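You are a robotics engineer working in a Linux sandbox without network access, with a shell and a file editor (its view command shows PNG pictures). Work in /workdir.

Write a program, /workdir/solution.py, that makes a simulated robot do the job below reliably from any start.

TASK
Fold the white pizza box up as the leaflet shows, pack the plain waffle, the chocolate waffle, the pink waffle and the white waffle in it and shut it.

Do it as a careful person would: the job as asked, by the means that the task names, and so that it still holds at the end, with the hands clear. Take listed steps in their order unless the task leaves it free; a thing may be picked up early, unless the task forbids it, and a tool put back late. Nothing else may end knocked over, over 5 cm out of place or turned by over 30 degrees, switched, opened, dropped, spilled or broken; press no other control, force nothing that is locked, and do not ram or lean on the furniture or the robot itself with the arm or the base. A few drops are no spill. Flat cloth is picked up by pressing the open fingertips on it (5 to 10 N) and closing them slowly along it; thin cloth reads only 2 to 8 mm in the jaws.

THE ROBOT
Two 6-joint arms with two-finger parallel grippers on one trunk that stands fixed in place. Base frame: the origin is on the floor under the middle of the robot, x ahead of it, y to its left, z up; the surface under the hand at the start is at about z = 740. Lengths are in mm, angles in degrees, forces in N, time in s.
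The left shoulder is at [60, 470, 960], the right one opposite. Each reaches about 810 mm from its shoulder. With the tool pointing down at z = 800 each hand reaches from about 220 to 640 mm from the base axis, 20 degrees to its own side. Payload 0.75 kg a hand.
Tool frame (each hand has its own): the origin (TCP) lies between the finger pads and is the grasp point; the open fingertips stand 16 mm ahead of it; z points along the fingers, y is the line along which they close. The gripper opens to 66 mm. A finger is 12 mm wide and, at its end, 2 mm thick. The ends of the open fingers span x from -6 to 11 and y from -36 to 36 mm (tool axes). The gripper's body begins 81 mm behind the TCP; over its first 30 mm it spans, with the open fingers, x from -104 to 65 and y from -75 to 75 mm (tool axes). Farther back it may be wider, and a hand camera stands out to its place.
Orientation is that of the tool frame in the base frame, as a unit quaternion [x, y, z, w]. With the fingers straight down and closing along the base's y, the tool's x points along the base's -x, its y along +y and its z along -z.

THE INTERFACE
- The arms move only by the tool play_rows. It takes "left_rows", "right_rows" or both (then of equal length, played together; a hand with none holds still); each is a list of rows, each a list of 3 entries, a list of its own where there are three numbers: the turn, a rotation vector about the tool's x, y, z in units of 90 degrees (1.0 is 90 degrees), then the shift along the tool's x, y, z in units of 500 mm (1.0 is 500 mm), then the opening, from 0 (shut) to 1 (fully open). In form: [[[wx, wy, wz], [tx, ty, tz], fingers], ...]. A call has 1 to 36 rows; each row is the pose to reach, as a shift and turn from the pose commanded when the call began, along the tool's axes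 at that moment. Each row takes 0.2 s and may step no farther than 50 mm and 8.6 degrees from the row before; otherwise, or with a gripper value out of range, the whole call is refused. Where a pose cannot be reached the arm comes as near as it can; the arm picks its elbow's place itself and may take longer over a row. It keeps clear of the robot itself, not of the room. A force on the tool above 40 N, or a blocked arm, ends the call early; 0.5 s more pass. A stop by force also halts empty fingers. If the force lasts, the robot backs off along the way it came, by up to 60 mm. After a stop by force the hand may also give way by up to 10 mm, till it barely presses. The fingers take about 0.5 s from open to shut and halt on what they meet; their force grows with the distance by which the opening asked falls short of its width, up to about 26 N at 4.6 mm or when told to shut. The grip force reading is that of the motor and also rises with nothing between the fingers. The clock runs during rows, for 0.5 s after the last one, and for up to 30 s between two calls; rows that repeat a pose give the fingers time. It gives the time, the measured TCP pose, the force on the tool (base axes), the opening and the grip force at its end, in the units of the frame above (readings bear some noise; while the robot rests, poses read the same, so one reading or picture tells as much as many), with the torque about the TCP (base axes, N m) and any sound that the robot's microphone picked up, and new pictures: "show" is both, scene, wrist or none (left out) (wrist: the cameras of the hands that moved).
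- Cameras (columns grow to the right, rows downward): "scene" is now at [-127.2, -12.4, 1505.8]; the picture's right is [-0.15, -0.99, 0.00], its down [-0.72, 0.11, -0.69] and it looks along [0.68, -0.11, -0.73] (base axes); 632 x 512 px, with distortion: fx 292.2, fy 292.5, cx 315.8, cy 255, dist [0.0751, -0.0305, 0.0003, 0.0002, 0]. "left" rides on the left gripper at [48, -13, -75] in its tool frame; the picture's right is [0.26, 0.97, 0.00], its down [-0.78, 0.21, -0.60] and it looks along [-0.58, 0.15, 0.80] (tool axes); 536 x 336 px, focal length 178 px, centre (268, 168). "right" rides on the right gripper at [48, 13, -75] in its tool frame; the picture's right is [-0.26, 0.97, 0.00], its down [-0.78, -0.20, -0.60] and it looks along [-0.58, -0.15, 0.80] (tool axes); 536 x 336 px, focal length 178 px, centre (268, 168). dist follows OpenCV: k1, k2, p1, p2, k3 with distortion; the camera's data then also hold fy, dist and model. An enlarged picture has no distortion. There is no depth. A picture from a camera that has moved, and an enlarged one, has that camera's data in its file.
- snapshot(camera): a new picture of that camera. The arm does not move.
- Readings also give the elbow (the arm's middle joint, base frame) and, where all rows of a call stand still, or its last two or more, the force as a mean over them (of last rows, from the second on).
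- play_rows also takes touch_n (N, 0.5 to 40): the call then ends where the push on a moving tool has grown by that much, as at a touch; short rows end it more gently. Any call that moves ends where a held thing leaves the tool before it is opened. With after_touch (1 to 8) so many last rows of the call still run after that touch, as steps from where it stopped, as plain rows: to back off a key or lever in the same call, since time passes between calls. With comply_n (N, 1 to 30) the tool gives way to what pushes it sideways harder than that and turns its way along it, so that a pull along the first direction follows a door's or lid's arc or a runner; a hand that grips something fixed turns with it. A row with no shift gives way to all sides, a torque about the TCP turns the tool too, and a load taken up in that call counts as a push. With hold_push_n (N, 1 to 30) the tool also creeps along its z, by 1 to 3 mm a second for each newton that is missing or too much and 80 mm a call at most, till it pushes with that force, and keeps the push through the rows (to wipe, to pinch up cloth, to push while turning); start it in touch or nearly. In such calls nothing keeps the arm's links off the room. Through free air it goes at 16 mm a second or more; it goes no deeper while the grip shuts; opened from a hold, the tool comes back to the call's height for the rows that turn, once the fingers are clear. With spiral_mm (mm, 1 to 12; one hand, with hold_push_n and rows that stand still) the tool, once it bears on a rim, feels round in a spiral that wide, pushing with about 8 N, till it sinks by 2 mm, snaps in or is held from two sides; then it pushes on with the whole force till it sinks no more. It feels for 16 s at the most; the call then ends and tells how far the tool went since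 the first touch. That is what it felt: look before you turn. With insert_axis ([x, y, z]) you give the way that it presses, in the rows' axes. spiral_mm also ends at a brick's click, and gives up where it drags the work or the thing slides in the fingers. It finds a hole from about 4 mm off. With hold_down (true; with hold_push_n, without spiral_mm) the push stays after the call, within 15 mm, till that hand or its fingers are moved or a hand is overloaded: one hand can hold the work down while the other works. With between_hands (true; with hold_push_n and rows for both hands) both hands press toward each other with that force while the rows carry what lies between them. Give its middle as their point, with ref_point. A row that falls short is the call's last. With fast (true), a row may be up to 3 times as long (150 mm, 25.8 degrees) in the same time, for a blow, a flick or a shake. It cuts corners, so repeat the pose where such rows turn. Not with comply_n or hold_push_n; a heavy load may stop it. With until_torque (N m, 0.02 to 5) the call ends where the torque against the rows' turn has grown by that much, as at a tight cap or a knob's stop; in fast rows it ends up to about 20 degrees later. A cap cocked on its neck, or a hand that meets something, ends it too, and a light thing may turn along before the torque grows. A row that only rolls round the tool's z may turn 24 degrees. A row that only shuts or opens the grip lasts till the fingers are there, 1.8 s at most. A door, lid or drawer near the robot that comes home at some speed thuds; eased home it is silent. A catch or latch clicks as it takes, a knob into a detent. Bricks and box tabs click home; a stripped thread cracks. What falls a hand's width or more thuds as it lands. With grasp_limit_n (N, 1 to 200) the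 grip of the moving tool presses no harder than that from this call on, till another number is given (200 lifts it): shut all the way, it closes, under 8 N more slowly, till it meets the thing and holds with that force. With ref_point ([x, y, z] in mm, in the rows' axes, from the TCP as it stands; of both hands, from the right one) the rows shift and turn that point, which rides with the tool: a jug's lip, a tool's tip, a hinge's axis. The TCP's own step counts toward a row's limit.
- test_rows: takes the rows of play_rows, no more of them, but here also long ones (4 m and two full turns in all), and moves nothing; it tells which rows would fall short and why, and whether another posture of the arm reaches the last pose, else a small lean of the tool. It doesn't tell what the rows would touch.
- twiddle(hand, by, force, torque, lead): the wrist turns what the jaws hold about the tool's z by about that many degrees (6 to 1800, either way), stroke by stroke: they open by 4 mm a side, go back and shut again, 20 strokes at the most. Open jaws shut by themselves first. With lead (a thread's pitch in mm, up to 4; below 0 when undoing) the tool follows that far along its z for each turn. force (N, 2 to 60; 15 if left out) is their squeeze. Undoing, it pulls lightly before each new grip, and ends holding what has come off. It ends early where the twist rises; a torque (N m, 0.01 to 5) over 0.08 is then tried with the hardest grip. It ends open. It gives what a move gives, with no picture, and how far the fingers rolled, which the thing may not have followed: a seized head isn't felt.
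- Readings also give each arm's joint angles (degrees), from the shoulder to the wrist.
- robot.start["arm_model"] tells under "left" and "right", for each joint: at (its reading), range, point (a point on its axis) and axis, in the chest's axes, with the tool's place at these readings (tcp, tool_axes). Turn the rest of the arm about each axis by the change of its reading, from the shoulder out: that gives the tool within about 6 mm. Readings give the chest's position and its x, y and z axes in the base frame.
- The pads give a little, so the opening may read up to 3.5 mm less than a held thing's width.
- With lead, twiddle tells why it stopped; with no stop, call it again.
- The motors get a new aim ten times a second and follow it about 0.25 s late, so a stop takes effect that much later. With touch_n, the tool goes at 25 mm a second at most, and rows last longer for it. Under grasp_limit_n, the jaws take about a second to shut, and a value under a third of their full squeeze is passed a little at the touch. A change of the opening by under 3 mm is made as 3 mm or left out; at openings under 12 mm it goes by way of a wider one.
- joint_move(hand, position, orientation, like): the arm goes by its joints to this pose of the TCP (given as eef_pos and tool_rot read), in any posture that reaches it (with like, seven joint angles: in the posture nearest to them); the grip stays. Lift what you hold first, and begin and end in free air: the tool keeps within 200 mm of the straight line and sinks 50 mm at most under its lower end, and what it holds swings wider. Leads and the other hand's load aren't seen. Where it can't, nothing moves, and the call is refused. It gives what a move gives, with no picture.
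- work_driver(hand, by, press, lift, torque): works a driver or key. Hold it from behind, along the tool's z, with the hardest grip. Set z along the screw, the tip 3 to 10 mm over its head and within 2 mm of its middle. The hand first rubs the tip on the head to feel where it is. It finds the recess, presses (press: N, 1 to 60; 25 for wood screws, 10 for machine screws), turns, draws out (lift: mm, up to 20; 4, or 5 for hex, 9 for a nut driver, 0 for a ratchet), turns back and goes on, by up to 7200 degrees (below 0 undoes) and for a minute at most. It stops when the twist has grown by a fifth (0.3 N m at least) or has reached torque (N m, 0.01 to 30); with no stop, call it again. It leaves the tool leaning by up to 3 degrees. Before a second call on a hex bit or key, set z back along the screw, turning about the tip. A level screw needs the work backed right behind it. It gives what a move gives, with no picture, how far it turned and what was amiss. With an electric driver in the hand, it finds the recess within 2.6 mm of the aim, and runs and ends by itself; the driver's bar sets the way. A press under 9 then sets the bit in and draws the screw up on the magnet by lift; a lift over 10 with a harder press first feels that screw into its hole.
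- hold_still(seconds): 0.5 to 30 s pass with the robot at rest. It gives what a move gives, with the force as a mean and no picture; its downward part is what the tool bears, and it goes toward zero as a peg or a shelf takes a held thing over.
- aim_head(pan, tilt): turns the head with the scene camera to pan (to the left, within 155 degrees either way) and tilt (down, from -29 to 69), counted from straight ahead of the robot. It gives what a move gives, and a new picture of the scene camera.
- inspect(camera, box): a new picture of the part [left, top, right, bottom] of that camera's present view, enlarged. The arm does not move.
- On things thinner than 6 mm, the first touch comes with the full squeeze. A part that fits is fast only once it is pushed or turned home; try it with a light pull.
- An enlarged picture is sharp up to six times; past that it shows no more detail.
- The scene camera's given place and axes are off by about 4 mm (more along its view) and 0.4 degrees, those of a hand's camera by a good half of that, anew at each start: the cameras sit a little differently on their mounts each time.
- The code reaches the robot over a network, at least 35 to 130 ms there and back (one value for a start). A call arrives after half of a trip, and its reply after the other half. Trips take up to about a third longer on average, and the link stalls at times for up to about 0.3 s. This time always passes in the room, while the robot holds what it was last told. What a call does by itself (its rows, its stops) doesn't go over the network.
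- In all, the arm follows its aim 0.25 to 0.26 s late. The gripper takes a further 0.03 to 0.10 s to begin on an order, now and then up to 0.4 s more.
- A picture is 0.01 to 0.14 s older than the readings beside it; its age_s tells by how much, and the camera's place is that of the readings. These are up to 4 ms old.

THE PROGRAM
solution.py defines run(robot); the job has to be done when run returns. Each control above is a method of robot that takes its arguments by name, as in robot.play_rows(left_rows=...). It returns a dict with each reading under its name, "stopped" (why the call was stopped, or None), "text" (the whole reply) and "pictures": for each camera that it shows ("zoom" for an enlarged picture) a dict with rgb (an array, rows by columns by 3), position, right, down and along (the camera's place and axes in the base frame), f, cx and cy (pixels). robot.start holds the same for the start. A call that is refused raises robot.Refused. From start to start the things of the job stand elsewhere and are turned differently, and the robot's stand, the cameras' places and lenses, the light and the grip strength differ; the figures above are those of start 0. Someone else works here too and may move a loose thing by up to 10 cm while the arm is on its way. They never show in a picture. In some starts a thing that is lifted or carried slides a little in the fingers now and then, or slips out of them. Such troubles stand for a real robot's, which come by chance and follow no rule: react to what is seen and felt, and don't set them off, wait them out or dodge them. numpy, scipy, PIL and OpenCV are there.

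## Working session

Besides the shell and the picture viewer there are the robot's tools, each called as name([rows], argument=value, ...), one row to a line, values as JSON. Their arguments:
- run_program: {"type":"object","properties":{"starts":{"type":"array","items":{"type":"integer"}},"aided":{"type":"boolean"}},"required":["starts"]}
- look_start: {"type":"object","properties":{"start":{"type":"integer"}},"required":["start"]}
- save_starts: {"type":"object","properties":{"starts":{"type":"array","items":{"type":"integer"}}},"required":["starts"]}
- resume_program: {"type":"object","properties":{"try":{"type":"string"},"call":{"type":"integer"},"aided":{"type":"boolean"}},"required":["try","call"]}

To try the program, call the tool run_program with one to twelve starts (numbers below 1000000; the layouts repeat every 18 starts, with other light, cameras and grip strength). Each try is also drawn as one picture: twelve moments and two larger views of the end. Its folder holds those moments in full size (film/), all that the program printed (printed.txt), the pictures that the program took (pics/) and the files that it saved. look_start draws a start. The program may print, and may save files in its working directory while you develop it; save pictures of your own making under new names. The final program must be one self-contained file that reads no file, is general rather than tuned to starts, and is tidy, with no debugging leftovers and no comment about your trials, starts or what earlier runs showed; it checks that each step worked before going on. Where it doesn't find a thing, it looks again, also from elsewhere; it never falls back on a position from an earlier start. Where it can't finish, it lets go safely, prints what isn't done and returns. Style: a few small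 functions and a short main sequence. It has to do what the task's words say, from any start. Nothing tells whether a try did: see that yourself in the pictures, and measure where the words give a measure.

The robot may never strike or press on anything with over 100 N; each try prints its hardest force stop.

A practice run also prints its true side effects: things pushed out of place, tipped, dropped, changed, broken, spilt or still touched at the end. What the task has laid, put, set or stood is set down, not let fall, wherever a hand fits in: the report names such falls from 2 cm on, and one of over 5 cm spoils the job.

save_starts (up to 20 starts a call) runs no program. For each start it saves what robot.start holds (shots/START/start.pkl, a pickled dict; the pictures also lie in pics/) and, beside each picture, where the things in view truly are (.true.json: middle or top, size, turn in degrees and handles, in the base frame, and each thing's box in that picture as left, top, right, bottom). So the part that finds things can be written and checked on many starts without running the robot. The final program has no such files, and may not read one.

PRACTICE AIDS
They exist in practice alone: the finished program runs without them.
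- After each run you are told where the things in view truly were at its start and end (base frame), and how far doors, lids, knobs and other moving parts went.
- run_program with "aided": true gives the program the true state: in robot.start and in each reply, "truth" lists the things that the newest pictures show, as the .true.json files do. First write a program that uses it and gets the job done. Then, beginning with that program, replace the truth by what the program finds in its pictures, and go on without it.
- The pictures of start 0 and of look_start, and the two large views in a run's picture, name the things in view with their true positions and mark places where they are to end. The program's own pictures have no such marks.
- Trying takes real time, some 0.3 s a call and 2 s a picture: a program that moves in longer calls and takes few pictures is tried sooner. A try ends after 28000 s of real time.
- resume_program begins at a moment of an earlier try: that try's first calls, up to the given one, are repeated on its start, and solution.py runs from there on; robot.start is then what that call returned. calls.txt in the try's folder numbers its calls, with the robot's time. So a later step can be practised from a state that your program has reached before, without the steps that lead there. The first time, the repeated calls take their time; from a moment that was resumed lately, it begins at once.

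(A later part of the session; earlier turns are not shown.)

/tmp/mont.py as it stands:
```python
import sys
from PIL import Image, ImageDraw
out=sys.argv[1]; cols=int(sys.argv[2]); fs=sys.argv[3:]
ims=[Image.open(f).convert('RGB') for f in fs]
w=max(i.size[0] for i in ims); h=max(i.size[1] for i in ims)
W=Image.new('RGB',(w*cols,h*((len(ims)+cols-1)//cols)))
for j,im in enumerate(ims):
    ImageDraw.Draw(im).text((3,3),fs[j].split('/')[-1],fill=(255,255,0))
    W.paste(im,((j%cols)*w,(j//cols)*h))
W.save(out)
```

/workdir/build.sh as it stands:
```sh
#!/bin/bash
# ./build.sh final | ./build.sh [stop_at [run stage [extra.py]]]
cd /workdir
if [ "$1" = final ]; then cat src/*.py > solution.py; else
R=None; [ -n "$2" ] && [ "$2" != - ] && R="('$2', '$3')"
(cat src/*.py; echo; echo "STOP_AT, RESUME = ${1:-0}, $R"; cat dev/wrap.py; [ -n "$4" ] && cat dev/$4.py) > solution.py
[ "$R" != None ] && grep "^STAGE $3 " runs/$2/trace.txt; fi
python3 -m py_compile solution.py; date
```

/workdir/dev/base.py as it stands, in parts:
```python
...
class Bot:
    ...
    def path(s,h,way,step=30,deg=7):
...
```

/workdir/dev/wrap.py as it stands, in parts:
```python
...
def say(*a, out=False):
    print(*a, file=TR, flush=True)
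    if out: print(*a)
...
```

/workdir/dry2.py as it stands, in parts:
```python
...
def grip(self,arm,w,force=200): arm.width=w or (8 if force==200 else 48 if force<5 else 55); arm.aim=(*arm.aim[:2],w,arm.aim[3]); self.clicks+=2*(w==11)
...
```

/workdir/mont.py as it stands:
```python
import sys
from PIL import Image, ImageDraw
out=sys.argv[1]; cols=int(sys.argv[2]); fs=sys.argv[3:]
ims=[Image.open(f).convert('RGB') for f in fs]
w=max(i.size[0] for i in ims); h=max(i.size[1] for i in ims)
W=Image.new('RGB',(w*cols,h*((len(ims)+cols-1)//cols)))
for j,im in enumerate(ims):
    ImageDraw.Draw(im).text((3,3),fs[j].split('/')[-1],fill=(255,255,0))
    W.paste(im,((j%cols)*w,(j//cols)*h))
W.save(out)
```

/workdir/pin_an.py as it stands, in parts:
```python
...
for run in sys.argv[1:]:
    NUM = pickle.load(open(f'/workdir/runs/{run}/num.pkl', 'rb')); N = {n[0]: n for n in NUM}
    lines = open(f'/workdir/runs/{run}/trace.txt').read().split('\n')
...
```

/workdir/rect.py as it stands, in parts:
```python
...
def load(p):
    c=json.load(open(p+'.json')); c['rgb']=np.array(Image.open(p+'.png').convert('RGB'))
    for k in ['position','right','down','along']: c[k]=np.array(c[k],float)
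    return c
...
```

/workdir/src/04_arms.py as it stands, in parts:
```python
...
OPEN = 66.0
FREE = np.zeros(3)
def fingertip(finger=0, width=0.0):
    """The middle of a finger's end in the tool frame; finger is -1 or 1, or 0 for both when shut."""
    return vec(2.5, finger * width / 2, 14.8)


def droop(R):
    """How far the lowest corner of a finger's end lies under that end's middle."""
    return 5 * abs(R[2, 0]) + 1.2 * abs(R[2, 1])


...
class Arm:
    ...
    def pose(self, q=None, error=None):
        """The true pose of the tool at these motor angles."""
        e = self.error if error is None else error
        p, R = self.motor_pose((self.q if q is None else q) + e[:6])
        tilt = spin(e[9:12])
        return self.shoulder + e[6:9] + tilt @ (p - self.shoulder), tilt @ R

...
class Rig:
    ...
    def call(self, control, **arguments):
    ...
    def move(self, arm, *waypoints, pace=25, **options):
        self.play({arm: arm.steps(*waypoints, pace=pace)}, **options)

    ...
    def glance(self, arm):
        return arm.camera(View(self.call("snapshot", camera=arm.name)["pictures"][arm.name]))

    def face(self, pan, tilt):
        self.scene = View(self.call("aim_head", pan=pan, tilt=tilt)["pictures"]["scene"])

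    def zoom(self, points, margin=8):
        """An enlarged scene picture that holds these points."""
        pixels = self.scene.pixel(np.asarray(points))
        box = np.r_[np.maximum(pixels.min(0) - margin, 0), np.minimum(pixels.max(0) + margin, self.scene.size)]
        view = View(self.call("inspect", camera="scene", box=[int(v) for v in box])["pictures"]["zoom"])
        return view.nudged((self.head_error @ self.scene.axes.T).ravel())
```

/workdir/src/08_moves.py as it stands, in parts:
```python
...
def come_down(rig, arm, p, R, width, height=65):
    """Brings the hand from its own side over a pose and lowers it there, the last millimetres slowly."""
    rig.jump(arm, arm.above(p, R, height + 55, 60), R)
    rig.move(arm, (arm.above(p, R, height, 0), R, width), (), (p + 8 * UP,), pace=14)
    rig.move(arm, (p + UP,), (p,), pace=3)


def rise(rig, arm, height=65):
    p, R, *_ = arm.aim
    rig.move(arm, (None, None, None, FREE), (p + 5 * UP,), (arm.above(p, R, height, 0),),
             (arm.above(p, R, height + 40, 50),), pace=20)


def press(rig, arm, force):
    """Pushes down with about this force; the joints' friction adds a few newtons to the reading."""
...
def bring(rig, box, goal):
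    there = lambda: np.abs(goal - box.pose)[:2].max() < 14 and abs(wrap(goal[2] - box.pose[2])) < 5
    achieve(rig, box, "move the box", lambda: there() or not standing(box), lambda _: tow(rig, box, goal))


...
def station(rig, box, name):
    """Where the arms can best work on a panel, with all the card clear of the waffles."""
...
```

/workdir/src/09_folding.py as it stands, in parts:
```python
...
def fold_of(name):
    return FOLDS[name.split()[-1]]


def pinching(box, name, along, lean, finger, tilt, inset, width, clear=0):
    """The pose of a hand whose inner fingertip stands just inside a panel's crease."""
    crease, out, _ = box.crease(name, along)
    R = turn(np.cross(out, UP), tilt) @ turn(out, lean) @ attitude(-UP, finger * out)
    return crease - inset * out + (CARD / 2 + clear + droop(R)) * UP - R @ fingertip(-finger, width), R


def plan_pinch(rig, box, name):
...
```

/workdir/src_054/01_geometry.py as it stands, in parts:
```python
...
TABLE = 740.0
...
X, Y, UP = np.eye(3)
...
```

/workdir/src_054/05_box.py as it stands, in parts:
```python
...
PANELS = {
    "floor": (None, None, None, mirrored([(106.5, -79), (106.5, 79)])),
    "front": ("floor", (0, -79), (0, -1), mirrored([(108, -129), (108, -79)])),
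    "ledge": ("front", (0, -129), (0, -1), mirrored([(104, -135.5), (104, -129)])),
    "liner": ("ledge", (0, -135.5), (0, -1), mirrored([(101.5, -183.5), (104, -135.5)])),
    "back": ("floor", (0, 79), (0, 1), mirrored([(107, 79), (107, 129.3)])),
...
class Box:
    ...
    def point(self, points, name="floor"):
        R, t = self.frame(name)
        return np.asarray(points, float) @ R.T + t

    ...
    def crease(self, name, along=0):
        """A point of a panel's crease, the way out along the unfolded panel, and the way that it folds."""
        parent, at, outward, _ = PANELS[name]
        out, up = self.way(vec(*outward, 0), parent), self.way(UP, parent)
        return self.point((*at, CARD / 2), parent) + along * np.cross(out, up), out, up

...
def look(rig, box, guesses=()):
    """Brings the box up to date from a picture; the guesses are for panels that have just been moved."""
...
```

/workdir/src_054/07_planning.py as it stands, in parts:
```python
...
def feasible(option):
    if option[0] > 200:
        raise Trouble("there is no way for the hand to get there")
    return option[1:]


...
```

View /workdir/runs/055_start3/film.png

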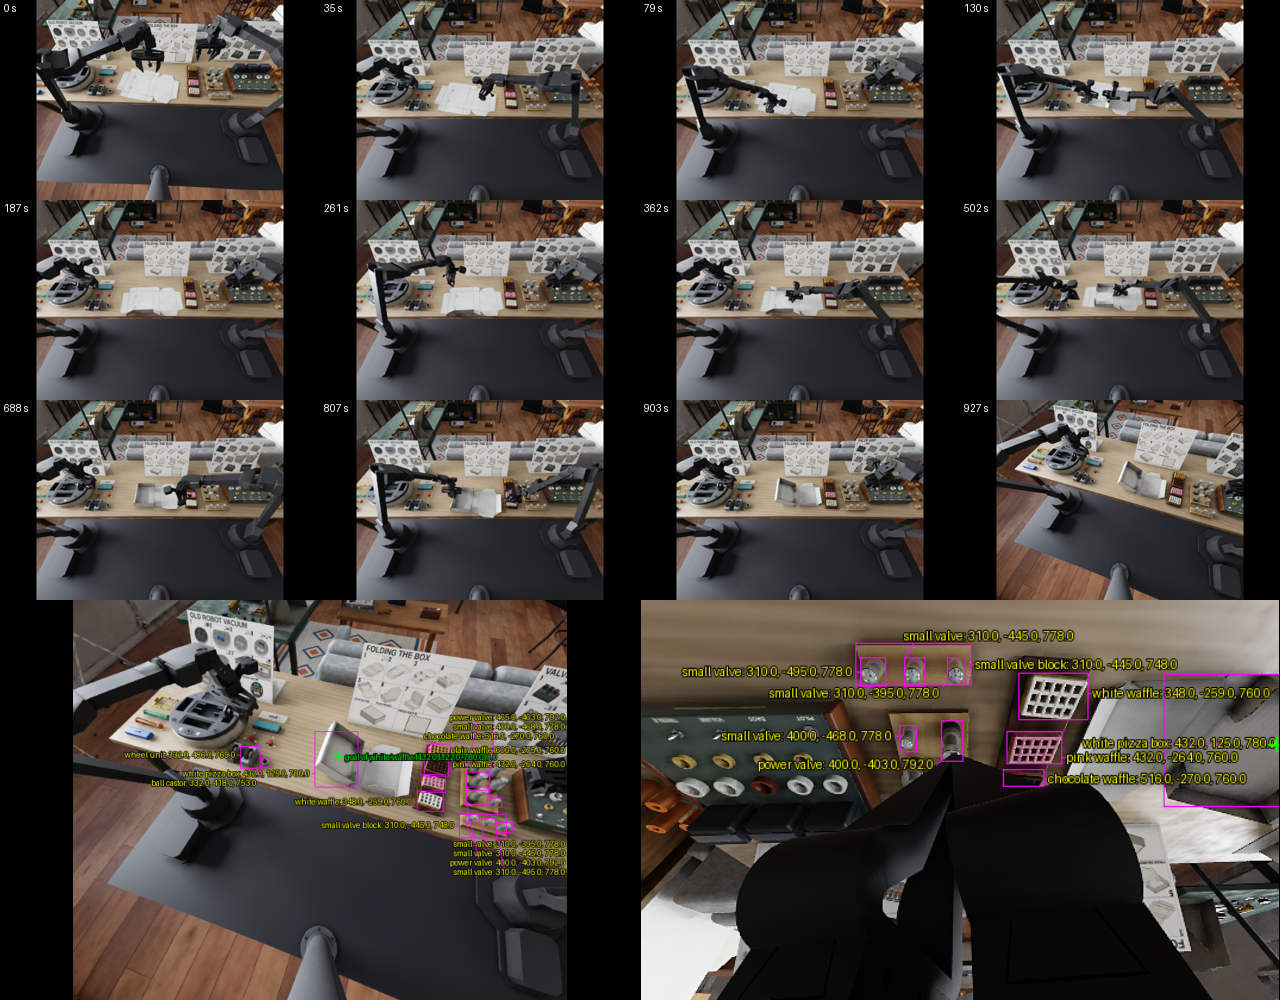

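```bash
cd /workdir && for s in "16 356 393" "0 394 446" "13 374 425" "3 320 360"; do set -- $s; echo "=== $1"; awk -v a=$2 -v b=$3 '/^      #/{n=substr($1,2)+0; if(n>a+9&&n<=b) print}' runs/055_start$1/trace.txt | grep -v "snaps\|inspe" | cut -c7-130; done
```

```text
=== 16
#366 713s play_ carry<roll_over L tip[413.5 286.7 750.8] F[ 6. -0. -5.] w0.0 
#367 714s play_ carry<roll_over L tip[415.7 278.8 776.4] F[ 0.  1. -5.] w0.0 
#368 716s play_ carry<roll_over L tip[415.3 261.9 799.5] F[ 0.  2. -5.] w0.0 
#369 717s play_ carry<roll_over L tip[415.6 237.3 817.4] F[-0.  2. -4.] w0.0 
#370 719s play_ carry<roll_over L tip[415.5 209.6 827.1] F[-4.  4.  1.] w0.0 
#371 720s play_ carry<roll_over L tip[416.6 190.9 822.2] F[-3.  5.  5.] w13.3 
#372 722s play_ carry<roll_over L tip[415.3 188.7 807.4] F[-4.  2.  5.] w47.3 
#373 723s play_ carry<roll_over L tip[415.  185.3 797.6] F[-3.  3.  5.] w50.3 
#374 724s play_ carry<roll_over L tip[415.1 180.7 789. ] F[-4.  4.  5.] w47.3 
#375 726s play_ carry<roll_over L tip[415.3 178.7 780.2] F[-4.  4.  4.] w41.5 
#376 727s play_ carry<roll_over L tip[415.1 176.4 773.7] F[-4.  2.  5.] w36.0 
#377 729s play_ carry<roll_over L tip[415.6 172.4 764.6] F[-5.  5.  5.] w37.1 
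#378 731s play_ carry<roll_over L tip[416.5 173.5 752.1] F[-6.  7.  2.] w38.4 
#379 732s play_ carry<roll_over L tip[416.4 173.1 752. ] F[ 2.  3. -3.] w38.4 
#380 733s play_ carry<roll_over L tip[416.4 173.2 752.1] F[ 7. -2. -3.] w38.4 
#381 736s play_ roll_over<act L tip[415.6 188.7 749. ] F[ 9. -6. -2.] w33.0 
#382 737s play_ roll_over<act L tip[416.5 190.  758.3] F[ 6. -2. -2.] w2.4 
#383 738s play_ let_go<let_go L tip[416.5 189.7 758.3] F[ 0.  0. -6.] w2.4 
#384 739s play_ let_go<let_go L tip[416.3 190.4 758.4] F[-0.  1. -0.] w16.7 
#385 741s play_ let_go<let_go L tip[414.6 193.6 783.2] F[-1.  2. -8.] w16.7 
#386 743s play_ rise<let_go L tip[385.8 229.1 892.7] F[ 5. -5. -2.] w16.3 
#387 745s play_ let_go<let_go R tip[416.2  69.3 745.7] F[ 1.  1. -4.] w0.0 
#388 746s play_ let_go<let_go R tip[416.7  69.6 746.1] F[ 2.  2. -4.] w0.0 
#389 747s play_ let_go<let_go R tip[410.4  53.6 769.7] F[ 6.  6. -3.] w0.0 
#390 750s play_ rise<let_go R tip[393.1   8.  875.9] F[ 4.  6. -3.] w0.0 
#391 751s joint park<let_go L tip[293.4 398.3 996.3] F[ 4. -1.  1.] w16.3 
#392 754s joint park<let_go R tip[ 293.1 -397.7  996.3] F[4. 2. 0.] w0.0 
=== 0
#404 748s play_ carry<roll_over L tip[415.8 300.9 749.5] F[ 5. -0. -6.] w0.0 
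#405 749s play_ carry<roll_over L tip[418.5 290.9 775.8] F[ 0.  3. -5.] w0.0 
#406 750s play_ carry<roll_over L tip[418.5 271.9 799.7] F[-2.  4. -4.] w0.0 
#407 752s play_ carry<roll_over L tip[420.9 246.5 817.5] F[-0.  2. -0.] w0.0 
#408 753s play_ carry<roll_over L tip[418.3 220.  826.6] F[-1.  4. -1.] w0.0 
#409 754s play_ carry<roll_over L tip[417.8 202.9 822. ] F[-4.  3.  4.] w13.0 
#410 756s play_ carry<roll_over L tip[418.9 202.6 808.7] F[-4.  3.  6.] w47.2 
#411 757s play_ carry<roll_over L tip[419.  194.3 798.6] F[-5.  3.  7.] w50.4 
#412 758s play_ carry<roll_over L tip[418.8 189.5 790.7] F[-4.  2.  7.] w47.7 
#413 759s play_ carry<roll_over L tip[418.7 187.1 781.3] F[-4.  2.  6.] w42.7 
#414 760s play_ carry<roll_over L tip[419.1 189.5 773.8] F[-5.  3.  7.] w36.2 
#415 762s play_ carry<roll_over L tip[419.6 183.9 764.5] F[-5.  1.  6.] w39.2 
#416 764s play_ carry<roll_over L tip[418.  181.7 754. ] F[-4.  3.  5.] w38.2 
#417 766s play_ carry<roll_over L tip[417.5 182.2 751.1] F[ 4. -2.  2.] w36.5 
#418 767s play_ carry<roll_over L tip[417.3 182.5 751. ] F[ 3. -4. -1.] w36.4 
#419 769s play_ roll_over<act L tip[416.4 193.8 751.5] F[ 8. -6. -1.] w12.8 
#420 771s play_ roll_over<act L tip[416.6 195.9 755.7] F[ 3. -4. -4.] w8.3 
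#421 774s play_ rise<roll_over R tip[400.5  36.8 850. ] F[ 5.  8. -2.] w0.0 
#422 775s joint click_tabs<act R tip[370.  -36.6 876.5] F[ 4.  5. -2.] w0.0 
#423 777s joint come_down<click_tabs R tip[318.9 137.  907.6] F[-3. -6.  0.] w0.0 
#424 780s play_ come_down<click_tabs R tip[333.8 198.2 804.9] F[-0.  0.  2.] w0.0 
#425 781s play_ come_down<click_tabs R tip[332.7 200.  802.1] F[-1. -0.  4.] w0.0 
#426 782s play_ click_tabs<act R tip[325.7 200.8 795.2] F[-0.  3.  9.] w0.0 
#427 783s play_ click_tabs<act R tip[325.8 200.7 794.9] F[-0.  2. 17.] w0.0 
#428 784s play_ click_tabs<act R tip[325.9 200.8 794.5] F[ 2.  9. 27.] w0.0 
#429 786s play_ click_tabs<act L tip[417.5 193.5 759.7] F[ 0. -0. -0.] w11.5 
#430 787s play_ click_tabs<act L tip[417.6 193.5 759.7] F[ 2. -2.  2.] w8.5 
#431 789s play_ click_tabs<act L tip[418.  193.2 759.3] F[ 4. -4. -0.] w11.5 
#432 790s play_ click_tabs<act L tip[417.2 193.6 759.5] F[-3.  1.  0.] w8.5 
#433 792s play_ click_tabs<act L tip[417.5 193.9 759.5] F[-1.  0.  0.] w12.6 
#434 793s play_ click_tabs<act L tip[417.5 193.9 759.5] F[-3.  1. -1.] w8.5 
#435 794s play_ click_tabs<act L tip[417.8 193.8 759.5] F[-0. -1. -1.] w11.7 
#436 795s play_ click_tabs<act L tip[417.8 193.8 759.5] F[-1. -0.  0.] w8.5 
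#437 796s play_ click_tabs<act L tip[418.4 194.2 759.8] F[-1.  1.  0.] w12.6 
#438 798s play_ click_tabs<act L tip[418.4 194.1 759.7] F[ 2. -2.  2.] w8.6 
#439 799s play_ click_tabs<act L tip[418.2 193.6 759.7] F[ 1. -0.  1.] w10.8 
#440 801s play_ click_tabs<act R tip[335.8 198.3 799.3] F[-0.  1. -3.] w0.0 
#441 803s play_ rise<click_tabs R tip[320.4 149.4 903.5] F[ 3. 10. -2.] w0.0 
#442 804s play_ act<achieve L tip[418.3 193.6 759.5] F[-1. -0.  0.] w30.1 
#443 807s play_ rise<act L tip[386.4 235.1 857.2] F[ 5. -4. -3.] w30.4 
#444 808s joint park<look L tip[292.9 397.8 996. ] F[ 4. -1.  1.] w30.1 
#445 810s joint park<look R tip[ 292.4 -397.5  996.5] F[4. 1. 1.] w0.0 
=== 13
#384 707s play_ carry<roll_over L tip[416.6 297.  748.8] F[ 3.  2. -5.] w0.0 
#385 708s play_ carry<roll_over L tip[417.1 286.6 775.1] F[ 2.  2. -6.] w0.0 
#386 709s play_ carry<roll_over L tip[420.2 266.  801.9] F[-3.  4. -4.] w0.0 
#387 710s play_ carry<roll_over L tip[421.5 243.9 818.4] F[-0.  3. -3.] w0.0 
#388 712s play_ carry<roll_over L tip[419.6 216.3 826. ] F[-0.  3.  0.] w0.0 
#389 713s play_ carry<roll_over L tip[417.9 197.3 821.7] F[-4.  4.  4.] w13.0 
#390 714s play_ carry<roll_over L tip[418.  197.3 808.7] F[-6.  4.  8.] w47.3 
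#391 715s play_ carry<roll_over L tip[417.9 190.8 798.7] F[-6.  4.  6.] w50.2 
#392 716s play_ carry<roll_over L tip[418.  186.8 788.8] F[-5.  3.  6.] w47.3 
#393 718s play_ carry<roll_over L tip[419.2 183.2 780.7] F[-4.  3.  6.] w41.5 
#394 719s play_ carry<roll_over L tip[420.  182.4 775.9] F[-4.  3.  8.] w35.7 
#395 720s play_ carry<roll_over L tip[419.6 178.6 765.6] F[-2.  2.  6.] w38.9 
#396 722s play_ carry<roll_over L tip[421.  179.1 754.6] F[-3.  4.  6.] w37.1 
#397 723s play_ carry<roll_over L tip[420.6 179.2 752.3] F[1. 0. 5.] w37.1 
#398 724s play_ carry<roll_over L tip[416.3 179.3 750.3] F[ 1. -1.  2.] w36.8 
#399 727s play_ roll_over<act L tip[415.8 193.2 749.5] F[ 6. -6. -4.] w8.4 
#400 730s play_ rise<roll_over R tip[401.4  31.7 853.5] F[ 6.  7. -2.] w0.0 
#401 731s joint click_tabs<act R tip[371.2 -41.1 876.2] F[ 5.  5. -2.] w0.0 
#402 734s joint come_down<click_tabs R tip[319.4 132.3 908.8] F[-3. -7.  0.] w0.0 
#403 736s play_ come_down<click_tabs R tip[335.6 192.5 805.4] F[1. 1. 3.] w0.0 
#404 738s play_ come_down<click_tabs R tip[335.6 192.7 799.8] F[-1. -4.  4.] w0.0 
#405 739s play_ click_tabs<act R tip[335.  191.  795.7] F[ 0.  2. 11.] w0.0 
#406 740s play_ click_tabs<act R tip[335.  189.4 793.4] F[-0. -3. 18.] w0.0 
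#407 741s play_ click_tabs<act R tip[336.8 183.4 780.2] F[ 2.  2. 21.] w0.0 
#408 742s play_ click_tabs<act L tip[417.7 195.6 752.3] F[ 2. -2. -3.] w11.3 
#409 743s play_ click_tabs<act L tip[417.6 195.7 752.7] F[-2.  2.  0.] w8.1 
#410 744s play_ click_tabs<act L tip[417.2 195.4 753.1] F[ 1.  0. -2.] w11.0 
#411 745s play_ click_tabs<act L tip[417.1 195.3 753.3] F[-1. -0.  0.] w8.1 
#412 746s play_ click_tabs<act L tip[416.9 195.  753.6] F[ 2. -3. -3.] w12.2 
#413 747s play_ click_tabs<act L tip[416.8 194.8 753.9] F[-1.  1.  0.] w8.1 
#414 748s play_ click_tabs<act L tip[416.7 194.3 754.2] F[-0. -0. -2.] w11.3 
#415 749s play_ click_tabs<act L tip[416.7 194.6 754.3] F[-3.  2. -0.] w8.1 
#416 750s play_ click_tabs<act L tip[417.1 194.  754.6] F[ 2. -2. -2.] w13.3 
#417 752s play_ click_tabs<act L tip[417.  193.8 754.8] F[-1. -0.  0.] w8.1 
#418 753s play_ click_tabs<act L tip[417.1 193.4 755. ] F[ 0. -0. -2.] w11.3 
#419 754s play_ click_tabs<act R tip[336.4 193.7 796.7] F[ 0.  1. -3.] w0.0 
#420 757s play_ rise<click_tabs R tip[321.3 144.1 903.1] F[ 4. 10. -1.] w0.0 
#421 758s play_ act<achieve L tip[418.7 194.8 755.9] F[ 2. -1. -1.] w30.4 
#422 761s play_ rise<act L tip[387.7 230.9 857.9] F[ 4. -4. -2.] w30.4 
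#423 762s joint park<look L tip[293.3 398.1 995.9] F[ 4. -1.  0.] w30.4 
#424 764s joint park<look R tip[ 293.  -397.5  996.6] F[4. 1. 1.] w0.0 
=== 3
#330 616s play_ carry<roll_over L tip[433.3 288.4 774.4] F[ 1.  3. -5.] w0.0 
#331 617s play_ carry<roll_over L tip[433.4 267.1 800.5] F[-1.  4. -3.] w0.0 
#332 618s play_ carry<roll_over L tip[434.  244.1 818.5] F[-0.  3. -2.] w0.0 
#333 620s play_ carry<roll_over L tip[433.6 218.3 826.1] F[-1.  4.  1.] w0.0 
#334 621s play_ carry<roll_over L tip[433.3 199.2 822. ] F[-3.  3.  3.] w13.0 
#335 622s play_ carry<roll_over L tip[433.2 198.5 808.3] F[-4.  4.  7.] w47.2 
#336 623s play_ carry<roll_over L tip[433.  192.4 799.3] F[-4.  4.  6.] w50.6 
#337 625s play_ carry<roll_over L tip[433.4 187.7 789.6] F[-4.  3.  6.] w47.7 
#338 626s play_ carry<roll_over L tip[433.4 186.2 780.9] F[-3.  2.  5.] w42.8 
#339 628s play_ carry<roll_over L tip[433.7 185.3 771.9] F[-5.  3.  5.] w35.3 
#340 629s play_ carry<roll_over L tip[434.3 181.  766.3] F[-4.  3.  6.] w38.4 
#341 631s play_ carry<roll_over L tip[435.3 180.9 755.4] F[-5.  5.  7.] w37.6 
#342 632s play_ carry<roll_over L tip[434.9 180.8 752.4] F[ 2. -1.  5.] w37.8 
#343 633s play_ carry<roll_over L tip[432.8 180.9 750.7] F[ 3. -1.  3.] w37.6 
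#344 635s play_ roll_over<act L tip[432.5 194.9 751.1] F[ 5. -6. -6.] w8.2 
#345 638s play_ rise<roll_over R tip[415.2  13.7 851.3] F[ 5.  8. -1.] w0.0 
#346 639s joint click_tabs<act R tip[382.1 -58.5 876.1] F[ 3.  6. -2.] w0.0 
#347 641s joint come_down<click_tabs R tip[332.6 135.4 909.3] F[-2. -7.  1.] w0.0 
#348 644s play_ come_down<click_tabs R tip[347.5 194.8 804.6] F[2. 1. 2.] w0.0 
#349 645s play_ come_down<click_tabs R tip[347.6 196.2 799.9] F[-4. -8.  3.] w0.0 
#350 646s play_ click_tabs<act R tip[347.7 194.1 794.7] F[ 1.  3. 11.] w0.0 
#351 647s play_ click_tabs<act R tip[348.1 192.6 793. ] F[ 2.  4. 19.] w0.0 
#352 648s play_ click_tabs<act R tip[348.1 192.6 792.8] F[-0. -3. 29.] w0.0 
#353 650s play_ click_tabs<act L tip[433.3 197.3 752.3] F[ 3. -2.  1.] w11.3 
#354 651s play_ click_tabs<act R tip[350.  194.9 797.5] F[ 3.  4. -4.] w0.0 
#355 654s play_ rise<click_tabs R tip[336.8 146.6 902.8] F[ 4.  9. -1.] w0.0 
#356 655s play_ act<achieve L tip[433.6 198.5 752.4] F[ 0.  0. -0.] w30.2 
#357 658s play_ rise<act L tip[400.  232.4 856.7] F[ 6. -3. -2.] w30.2 
#358 659s joint park<look L tip[293.4 398.8 995.9] F[ 5. -2. -0.] w30.2 
#359 661s joint park<look R tip[ 293.4 -397.9  996.7] F[4. 1. 1.] w0.0 
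```

```bash
cd /workdir && cat > lookpic.py <<'EOF'
# lookpic.py run call... -> the picture file of each call
import sys, pickle, glob, os
run = sys.argv[1]; NUM = pickle.load(open(f'/workdir/runs/{run}/num.pkl', 'rb'))
files = sorted(glob.glob(f'/workdir/runs/{run}/pics/*.png'))
files = [f for f in files if not os.path.basename(f).startswith('000')]
calls = [n[0] for n in NUM if n[1] in ('inspect', 'snapshot', 'aim_head')]
assert len(files) == len(calls), (len(files), len(calls))
print(*[files[calls.index(int(c))] for c in sys.argv[2:]])
EOF
python3 mont.py /tmp/m.png 3 $(python3 lookpic.py 055_start16 393 428 551) $(python3 lookpic.py 055_start13 425 463) $(python3 lookpic.py 055_start0 448); python3 - <<'EOF'
from PIL import Image
print(Image.open('/tmp/m.png').size)
EOF
grep "TRUE" runs/055_start16/trace.txt | tail -8 | cut -c1-150;  grep "TRUE" runs/055_start13/trace.txt | tail -14 | cut -c1-150
```

```text
(1896, 1022)
      #91 157s inspe sighting<sighting TRUE rfe=-19
      #294 546s inspe sighting<sighting TRUE rfe=4
      #494 884s inspe sighting<sighting TRUE ledge=80
      #584 1071s inspe sighting<sighting TRUE rfe=90
```

View /tmp/m.png

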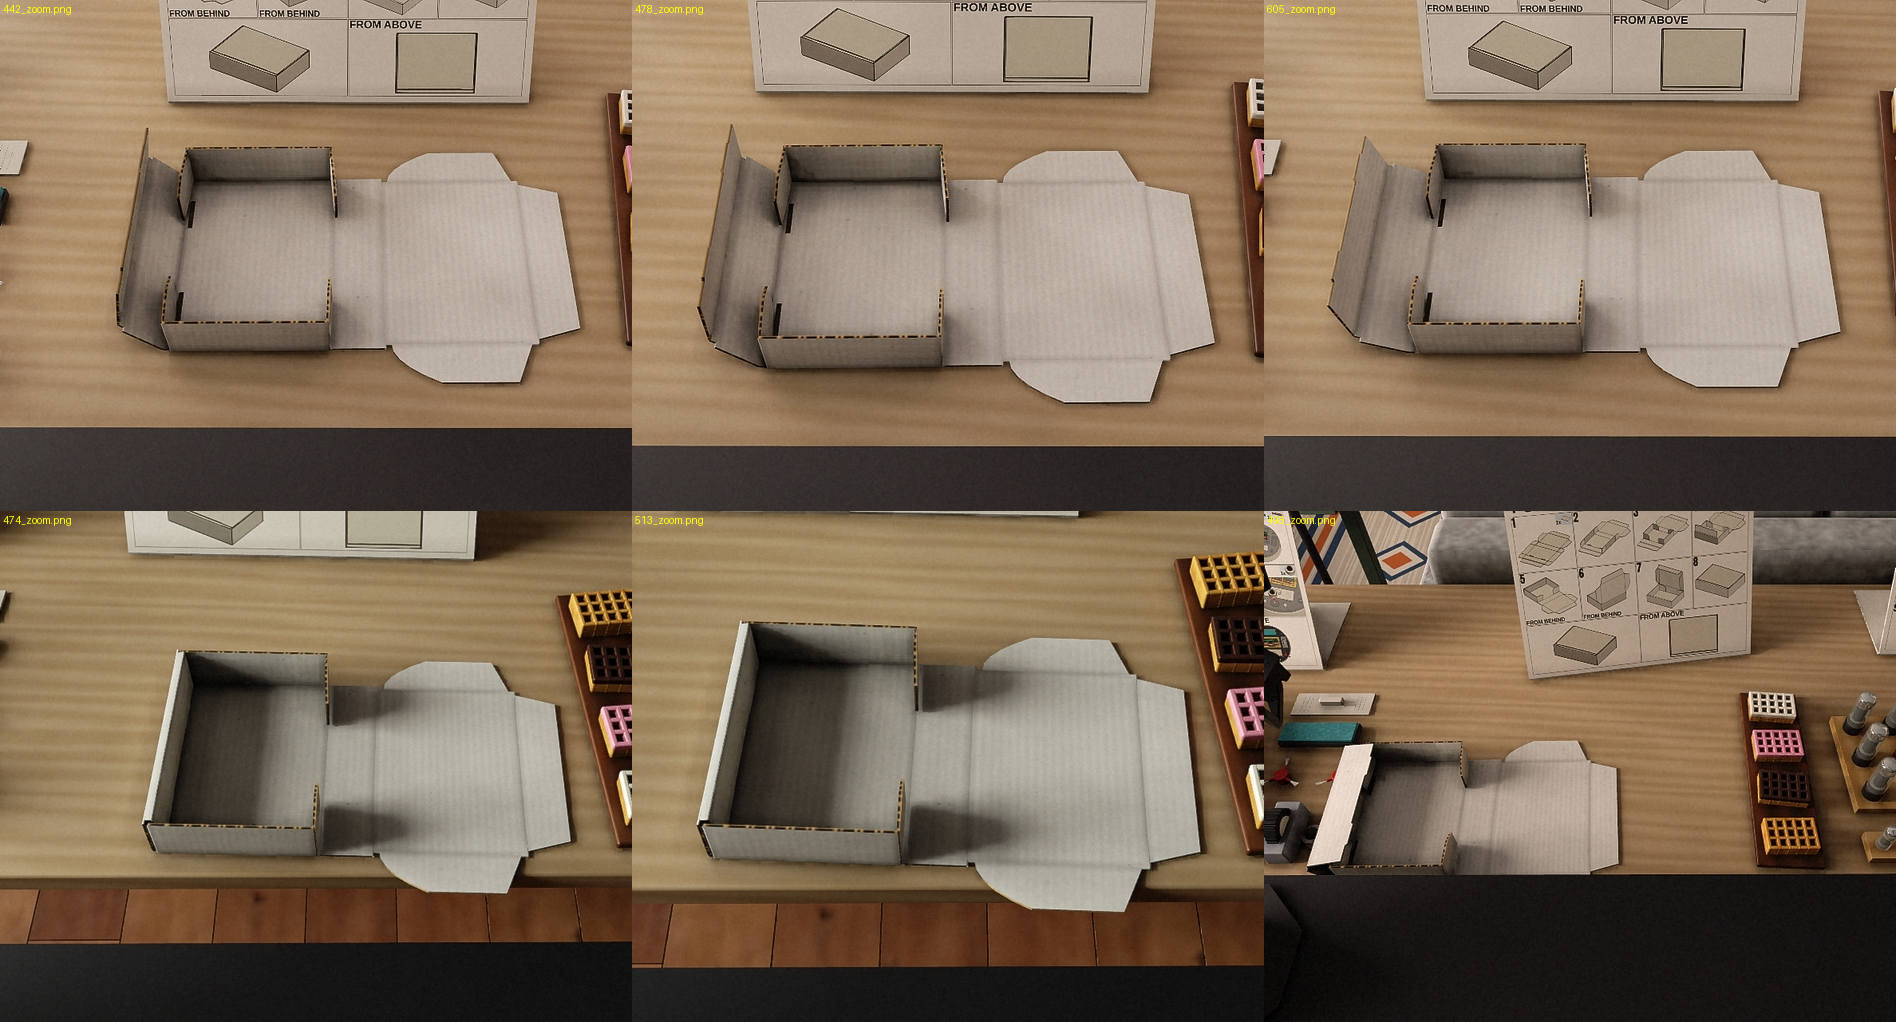

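```bash
cd /workdir
cat > dev/x2.py <<'EOF'
def diag(rig, box, arm, name, finger, label, pic=True):
    r = D['reply']; T = np.array(r.get(arm.name + '_ft_torque', (0, 0, 0))); g = r.get(arm.name + '_finger_force', 0); F = arm.force.copy()
    c, out, up = box.crease(name); p, R = arm.pose(); w = arm.width
    tips = [p + R @ fingertip(s * finger, w) - droop(R) * UP for s in (-1, 1)]
    true = ''
    if pic:
        rig.zoom(box.point(np.array([(x, y, 0) for x, y in PANELS[name][3]]), name), 2)
        T_ = {t['name'].replace('white pizza box', '').strip(): t for t in D['reply'].get('truth', [])}
        true = f"fold {T_[name].get('now')} at {T_[name]['centre']}" if name in T_ else str(list(T_))[:80]
        if '' in T_: true += f" box {T_['']['centre']}"
    say(f"   {label:6} tilt {np.degrees(np.arcsin(finger * R[2, 1])):5.1f} w {w:4.1f} inner({(tips[0]-c)@out:5.1f},{tips[0][2]-TABLE:4.1f}) outer({(tips[1]-c)@out - fold_of(name).length:5.1f},{tips[1][2]-TABLE:4.1f}) Fo {F@out:3.0f} Fz {F[2]:3.0f} T {T @ np.cross(out, UP):5.2f} g {g:.0f} {true}", out=True)
def probe(rig, box, name, level, grip, force, tilts, pic):
    arm, *stance = feasible(plan_pinch(rig, box, name)); say('VARIANT', level, grip, force, arm.name, stance, out=True)
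    length = fold_of(name).length; wide = min(length + 17, OPEN); inset = wide - length - 5.5
    hand = lambda tilt, width, clear=0: pinching(box, name, *stance, tilt, inset, width, clear)
    come_down(rig, arm, *hand(level, wide), wide)
    press(rig, arm, force)
    rig.move(arm, hand(level, length + inset - 3))
    rig.grip(arm, 0, grip); diag(rig, box, arm, name, stance[-1], 'grip', pic)
    for tilt in tilts:
        if arm.width < 30: break
        with suppress(Slip):
            rig.move(arm, (*hand(tilt, arm.width), 0, arm.aim[3]), pace=45)
        diag(rig, box, arm, name, stance[-1], f'{tilt}', pic)
    p, R = arm.pose()
    rig.move(arm, (p, R, arm.width + 1, FREE), (p + 4 * UP,), (p + 10 * UP, R, wide), hand(0, wide, 14), pace=12, grasp_limit_n=200)
    rise(rig, arm)
def lift(rig, box, name):
    if name == 'right side': D['stage'] += 1; return
    S = D['skip'][1]; D['skip'] = None; box.pose, box.folds = S['pose'], S['folds']
    for v in [(-2.4, 13, 24, (0, 2, 4, 7, 10, 14, 19, 25, 32), True), (-2.4, 8, 24, (0, 2, 4, 7, 10, 14, 19, 25, 32), True)]:
        bring(rig, box, station(rig, box, name))
        probe(rig, box, name, *v); before = box.pose
        look(rig, box, [{name: angle} for angle in range(0, 40, 4)]); say('  ->', box.folds[name], box.pose - before, out=True)
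        if box.folds[name] > 12: break
    raise SystemExit
def fold_tray(rig, box): lift(rig, box, 'left side')
EOF
./build.sh 0 055_start2 3_0 x2
```

```text
STAGE 3_0 call 95 t=166 get the left side off the table
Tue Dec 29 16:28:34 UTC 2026
```

resume_program(try="055_start2", call=95, aided=true)

```text
start 2: the program ran to its end; ended at 249 s after 69 calls; force stops 0; side effects: none; picture: runs/056_start2/film.png
truly, at the start (base frame, mm): white pizza box middle [434.0, 112.0, 741.0], turned 168.0 degrees; plain waffle middle [590.0, -260.0, 760.0], turned 96.0 degrees; white pizza box inside top [433.0, 110.0, 743.0], turned 168.0 degrees; chocolate waffle middle [506.0, -265.0, 760.0], turned 89.0 degrees; pink waffle middle [423.0, -270.0, 760.0], turned 95.0 degrees; white waffle middle [339.0, -275.0, 760.0], turned 91.0 degrees; white pizza box right side middle [305.0, 139.0, 741.0], turned to 0.0 degrees (shut 90.0, open 0.0); white pizza box right back ear middle [283.0, 38.0, 741.0], turned to 0.0 degrees (shut 90.0, open 0.0); white pizza box back wall middle [412.0, 10.0, 741.0], turned to -0.0 degrees (shut 90.0, open 0.0); white pizza box right front ear middle [327.0, 242.0, 741.0], turned to -0.0 degrees (shut 90.0, open 0.0); white pizza box right lid wing middle [272.0, -65.0, 741.0], turned to 0.0 degrees (shut 90.0, open 0.0); white pizza box front wall middle [455.0, 214.0, 741.0], turned to -0.0 degrees (shut 90.0, open 0.0); white pizza box lid middle [391.0, -87.0, 741.0], turned to 0.0 degrees (shut 90.0, open 0.0); power valve middle [400.0, -403.0, 792.0], turned -90.0 degrees; small valve middle [310.0, -395.0, 778.0], turned -90.0 degrees; white pizza box wall top middle [461.0, 242.0, 741.0], turned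 to -0.0 degrees (shut 90.0, open 0.0)
truly, at the end (base frame, mm): white pizza box middle [373.0, 121.0, 742.0], turned -177.0 degrees; plain waffle middle [590.0, -260.0, 760.0], turned 96.0 degrees; white pizza box inside top [374.0, 120.0, 743.0], turned -177.0 degrees; chocolate waffle middle [506.0, -265.0, 760.0], turned 89.0 degrees; pink waffle middle [423.0, -270.0, 760.0], turned 95.0 degrees; white waffle middle [339.0, -275.0, 760.0], turned 91.0 degrees; small valve middle [310.0, -395.0, 778.0], turned -90.0 degrees; small valve middle [310.0, -445.0, 778.0], turned -90.0 degrees; power valve middle [400.0, -403.0, 792.0], turned -90.0 degrees; small valve middle [310.0, -495.0, 778.0], turned -90.0 degrees; small valve middle [400.0, -468.0, 778.0], turned -90.0 degrees; ball castor middle [332.0, 418.0, 753.0], turned -90.0 degrees; small valve block middle [310.0, -445.0, 748.0], turned -90.0 degrees; wheel unit middle [332.0, 486.0, 769.0], turned -90.0 degrees; power valve middle [465.0, -403.0, 792.0], turned -90.0 degrees; rectifier valve middle [465.0, -468.0, 792.0], turned -90.0 degrees
truly, parts that move: white pizza box right side turns from 90 (shut) to 0 (open) degrees: 0 at the start, 0 to 149.7 on the way, 88.6 at the end; white pizza box right back ear turns from 90 (shut) to 0 (open) degrees: 0 at the start, -40.7 to 0 on the way, -20.4 at the end; white pizza box back wall turns from 90 (shut) to 0 (open) degrees: -0 at the start, -0.2 to 0.1 on the way, 0 at the end; white pizza box right front ear turns from 90 (shut) to 0 (open) degrees: -0 at the start, -40.7 to -0 on the way, -20.4 at the end; white pizza box right lid wing turns from 90 (shut) to 0 (open) degrees: 0 at the start, 0 to 0.9 on the way, 0.9 at the end; white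 pizza box front wall turns from 90 (shut) to 0 (open) degrees: -0 at the start, -0 to 0.2 on the way, 0 at the end; white pizza box lid turns from 90 (shut) to 0 (open) degrees: 0 at the start, -0.1 to 0.2 on the way, -0 at the end; white pizza box wall top turns from 90 (shut) to 0 (open) degrees: -0 at the start, -0 to -0 on the way, -0 at the end
  8 Fz  31 T -1.17 g 12 fold 7.0 at [519.0, 124.0, 745.0] box [388.0, 124.0, 741.0]
   7      tilt   6.1 w 58.9 inner(-11.5, 1.3) outer( -3.4, 7.6) Fo   8 Fz  32 T -1.22 g 11 fold 10.5 at [519.0, 124.0, 746.0] box [388.0, 124.0, 741.0]
   10     tilt   8.9 w 58.8 inner(-11.4, 1.6) outer( -3.9,10.7) Fo   7 Fz  32 T -1.32 g 11 fold 14.0 at [518.0, 124.0, 748.0] box [388.0, 124.0, 741.0]
   14     tilt  13.2 w 58.2 inner(-11.5, 1.8) outer( -5.4,15.1) Fo   6 Fz  33 T -1.24 g 12 fold 18.9 at [518.0, 124.0, 750.0] box [388.0, 124.0, 741.0]
   19     tilt  18.3 w 57.8 inner(-11.7, 1.5) outer( -7.3,19.6) Fo   5 Fz  32 T -0.94 g 12 fold 25.0 at [517.0, 124.0, 752.0] box [388.0, 124.0, 741.0]
   25     tilt  22.6 w  0.0 inner( -1.8, 1.4) outer(-52.3, 1.4) Fo  -1 Fz  10 T -0.01 g 12 fold 8.5 at [524.0, 124.0, 745.0] box [393.0, 125.0, 742.0]
  -> 8.05603984855949 [-6.1 -1.4  1.3]
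VARIANT -2.4 8 24 left [-55, 0, 1]
   grip   tilt  -2.7 w 57.8 inner(-10.5, 1.5) outer( -3.2,-1.2) Fo   8 Fz  28 T -0.99 g 8 fold 8.5 at [513.0, 126.0, 745.0] box [381.0, 123.0, 742.0]
   0      tilt  -0.5 w 57.7 inner(-10.4, 1.6) outer( -3.2, 1.1) Fo  10 Fz  30 T -1.08 g 8 fold 11.2 at [513.0, 126.0, 746.0] box [381.0, 123.0, 742.0]
   2      tilt   1.8 w 57.5 inner(-10.5, 1.6) outer( -3.5, 3.4) Fo  10 Fz  30 T -1.08 g 7 fold 13.9 at [512.0, 126.0, 748.0] box [381.0, 123.0, 742.0]
   4      tilt   3.6 w 57.4 inner(-10.7, 1.6) outer( -3.9, 5.2) Fo  10 Fz  29 T -1.01 g 7 fold 16.1 at [512.0, 126.0, 748.0] box [381.0, 123.0, 742.0]
   7      tilt   6.4 w 57.3 inner(-10.9, 1.7) outer( -4.4, 8.0) Fo   8 Fz  30 T -1.09 g 6 fold 19.5 at [512.0, 126.0, 750.0] box [381.0, 123.0, 741.0]
   10     tilt   9.4 w 57.0 inner(-10.7, 1.7) outer( -5.0,11.0) Fo   6 Fz  32 T -1.14 g 6 fold 23.1 at [511.0, 126.0, 751.0] box [381.0, 123.0, 741.0]
   14     tilt  13.7 w 56.6 inner(-10.8, 1.5) outer( -6.3,14.9) Fo   7 Fz  32 T -1.16 g 9 fold 28.2 at [510.0, 126.0, 753.0] box [381.0, 123.0, 741.0]
   19     tilt  18.1 w 56.0 inner(-10.9, 1.3) outer( -8.2,18.7) Fo   5 Fz  34 T -1.10 g 7 fold 33.5 at [509.0, 126.0, 755.0] box [381.0, 123.0, 741.0]
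   25     tilt  24.4 w 53.8 inner(-13.0, 1.7) outer(-14.6,23.9) Fo   6 Fz  16 T -0.38 g 6 fold 37.8 at [505.0, 128.0, 757.0] box [378.0, 123.0, 741.0]
   32     tilt  31.2 w 52.4 inner(-12.6, 1.5) outer(-18.2,28.6) Fo   8 Fz  15 T -0.24 g 6 fold 45.0 at [502.0, 128.0, 759.0] box [378.0, 123.0, 742.0]
  -> 18.269128201815423 [-8.9 -1.4  1.9]
END t=249 calls=164 retries=None
```

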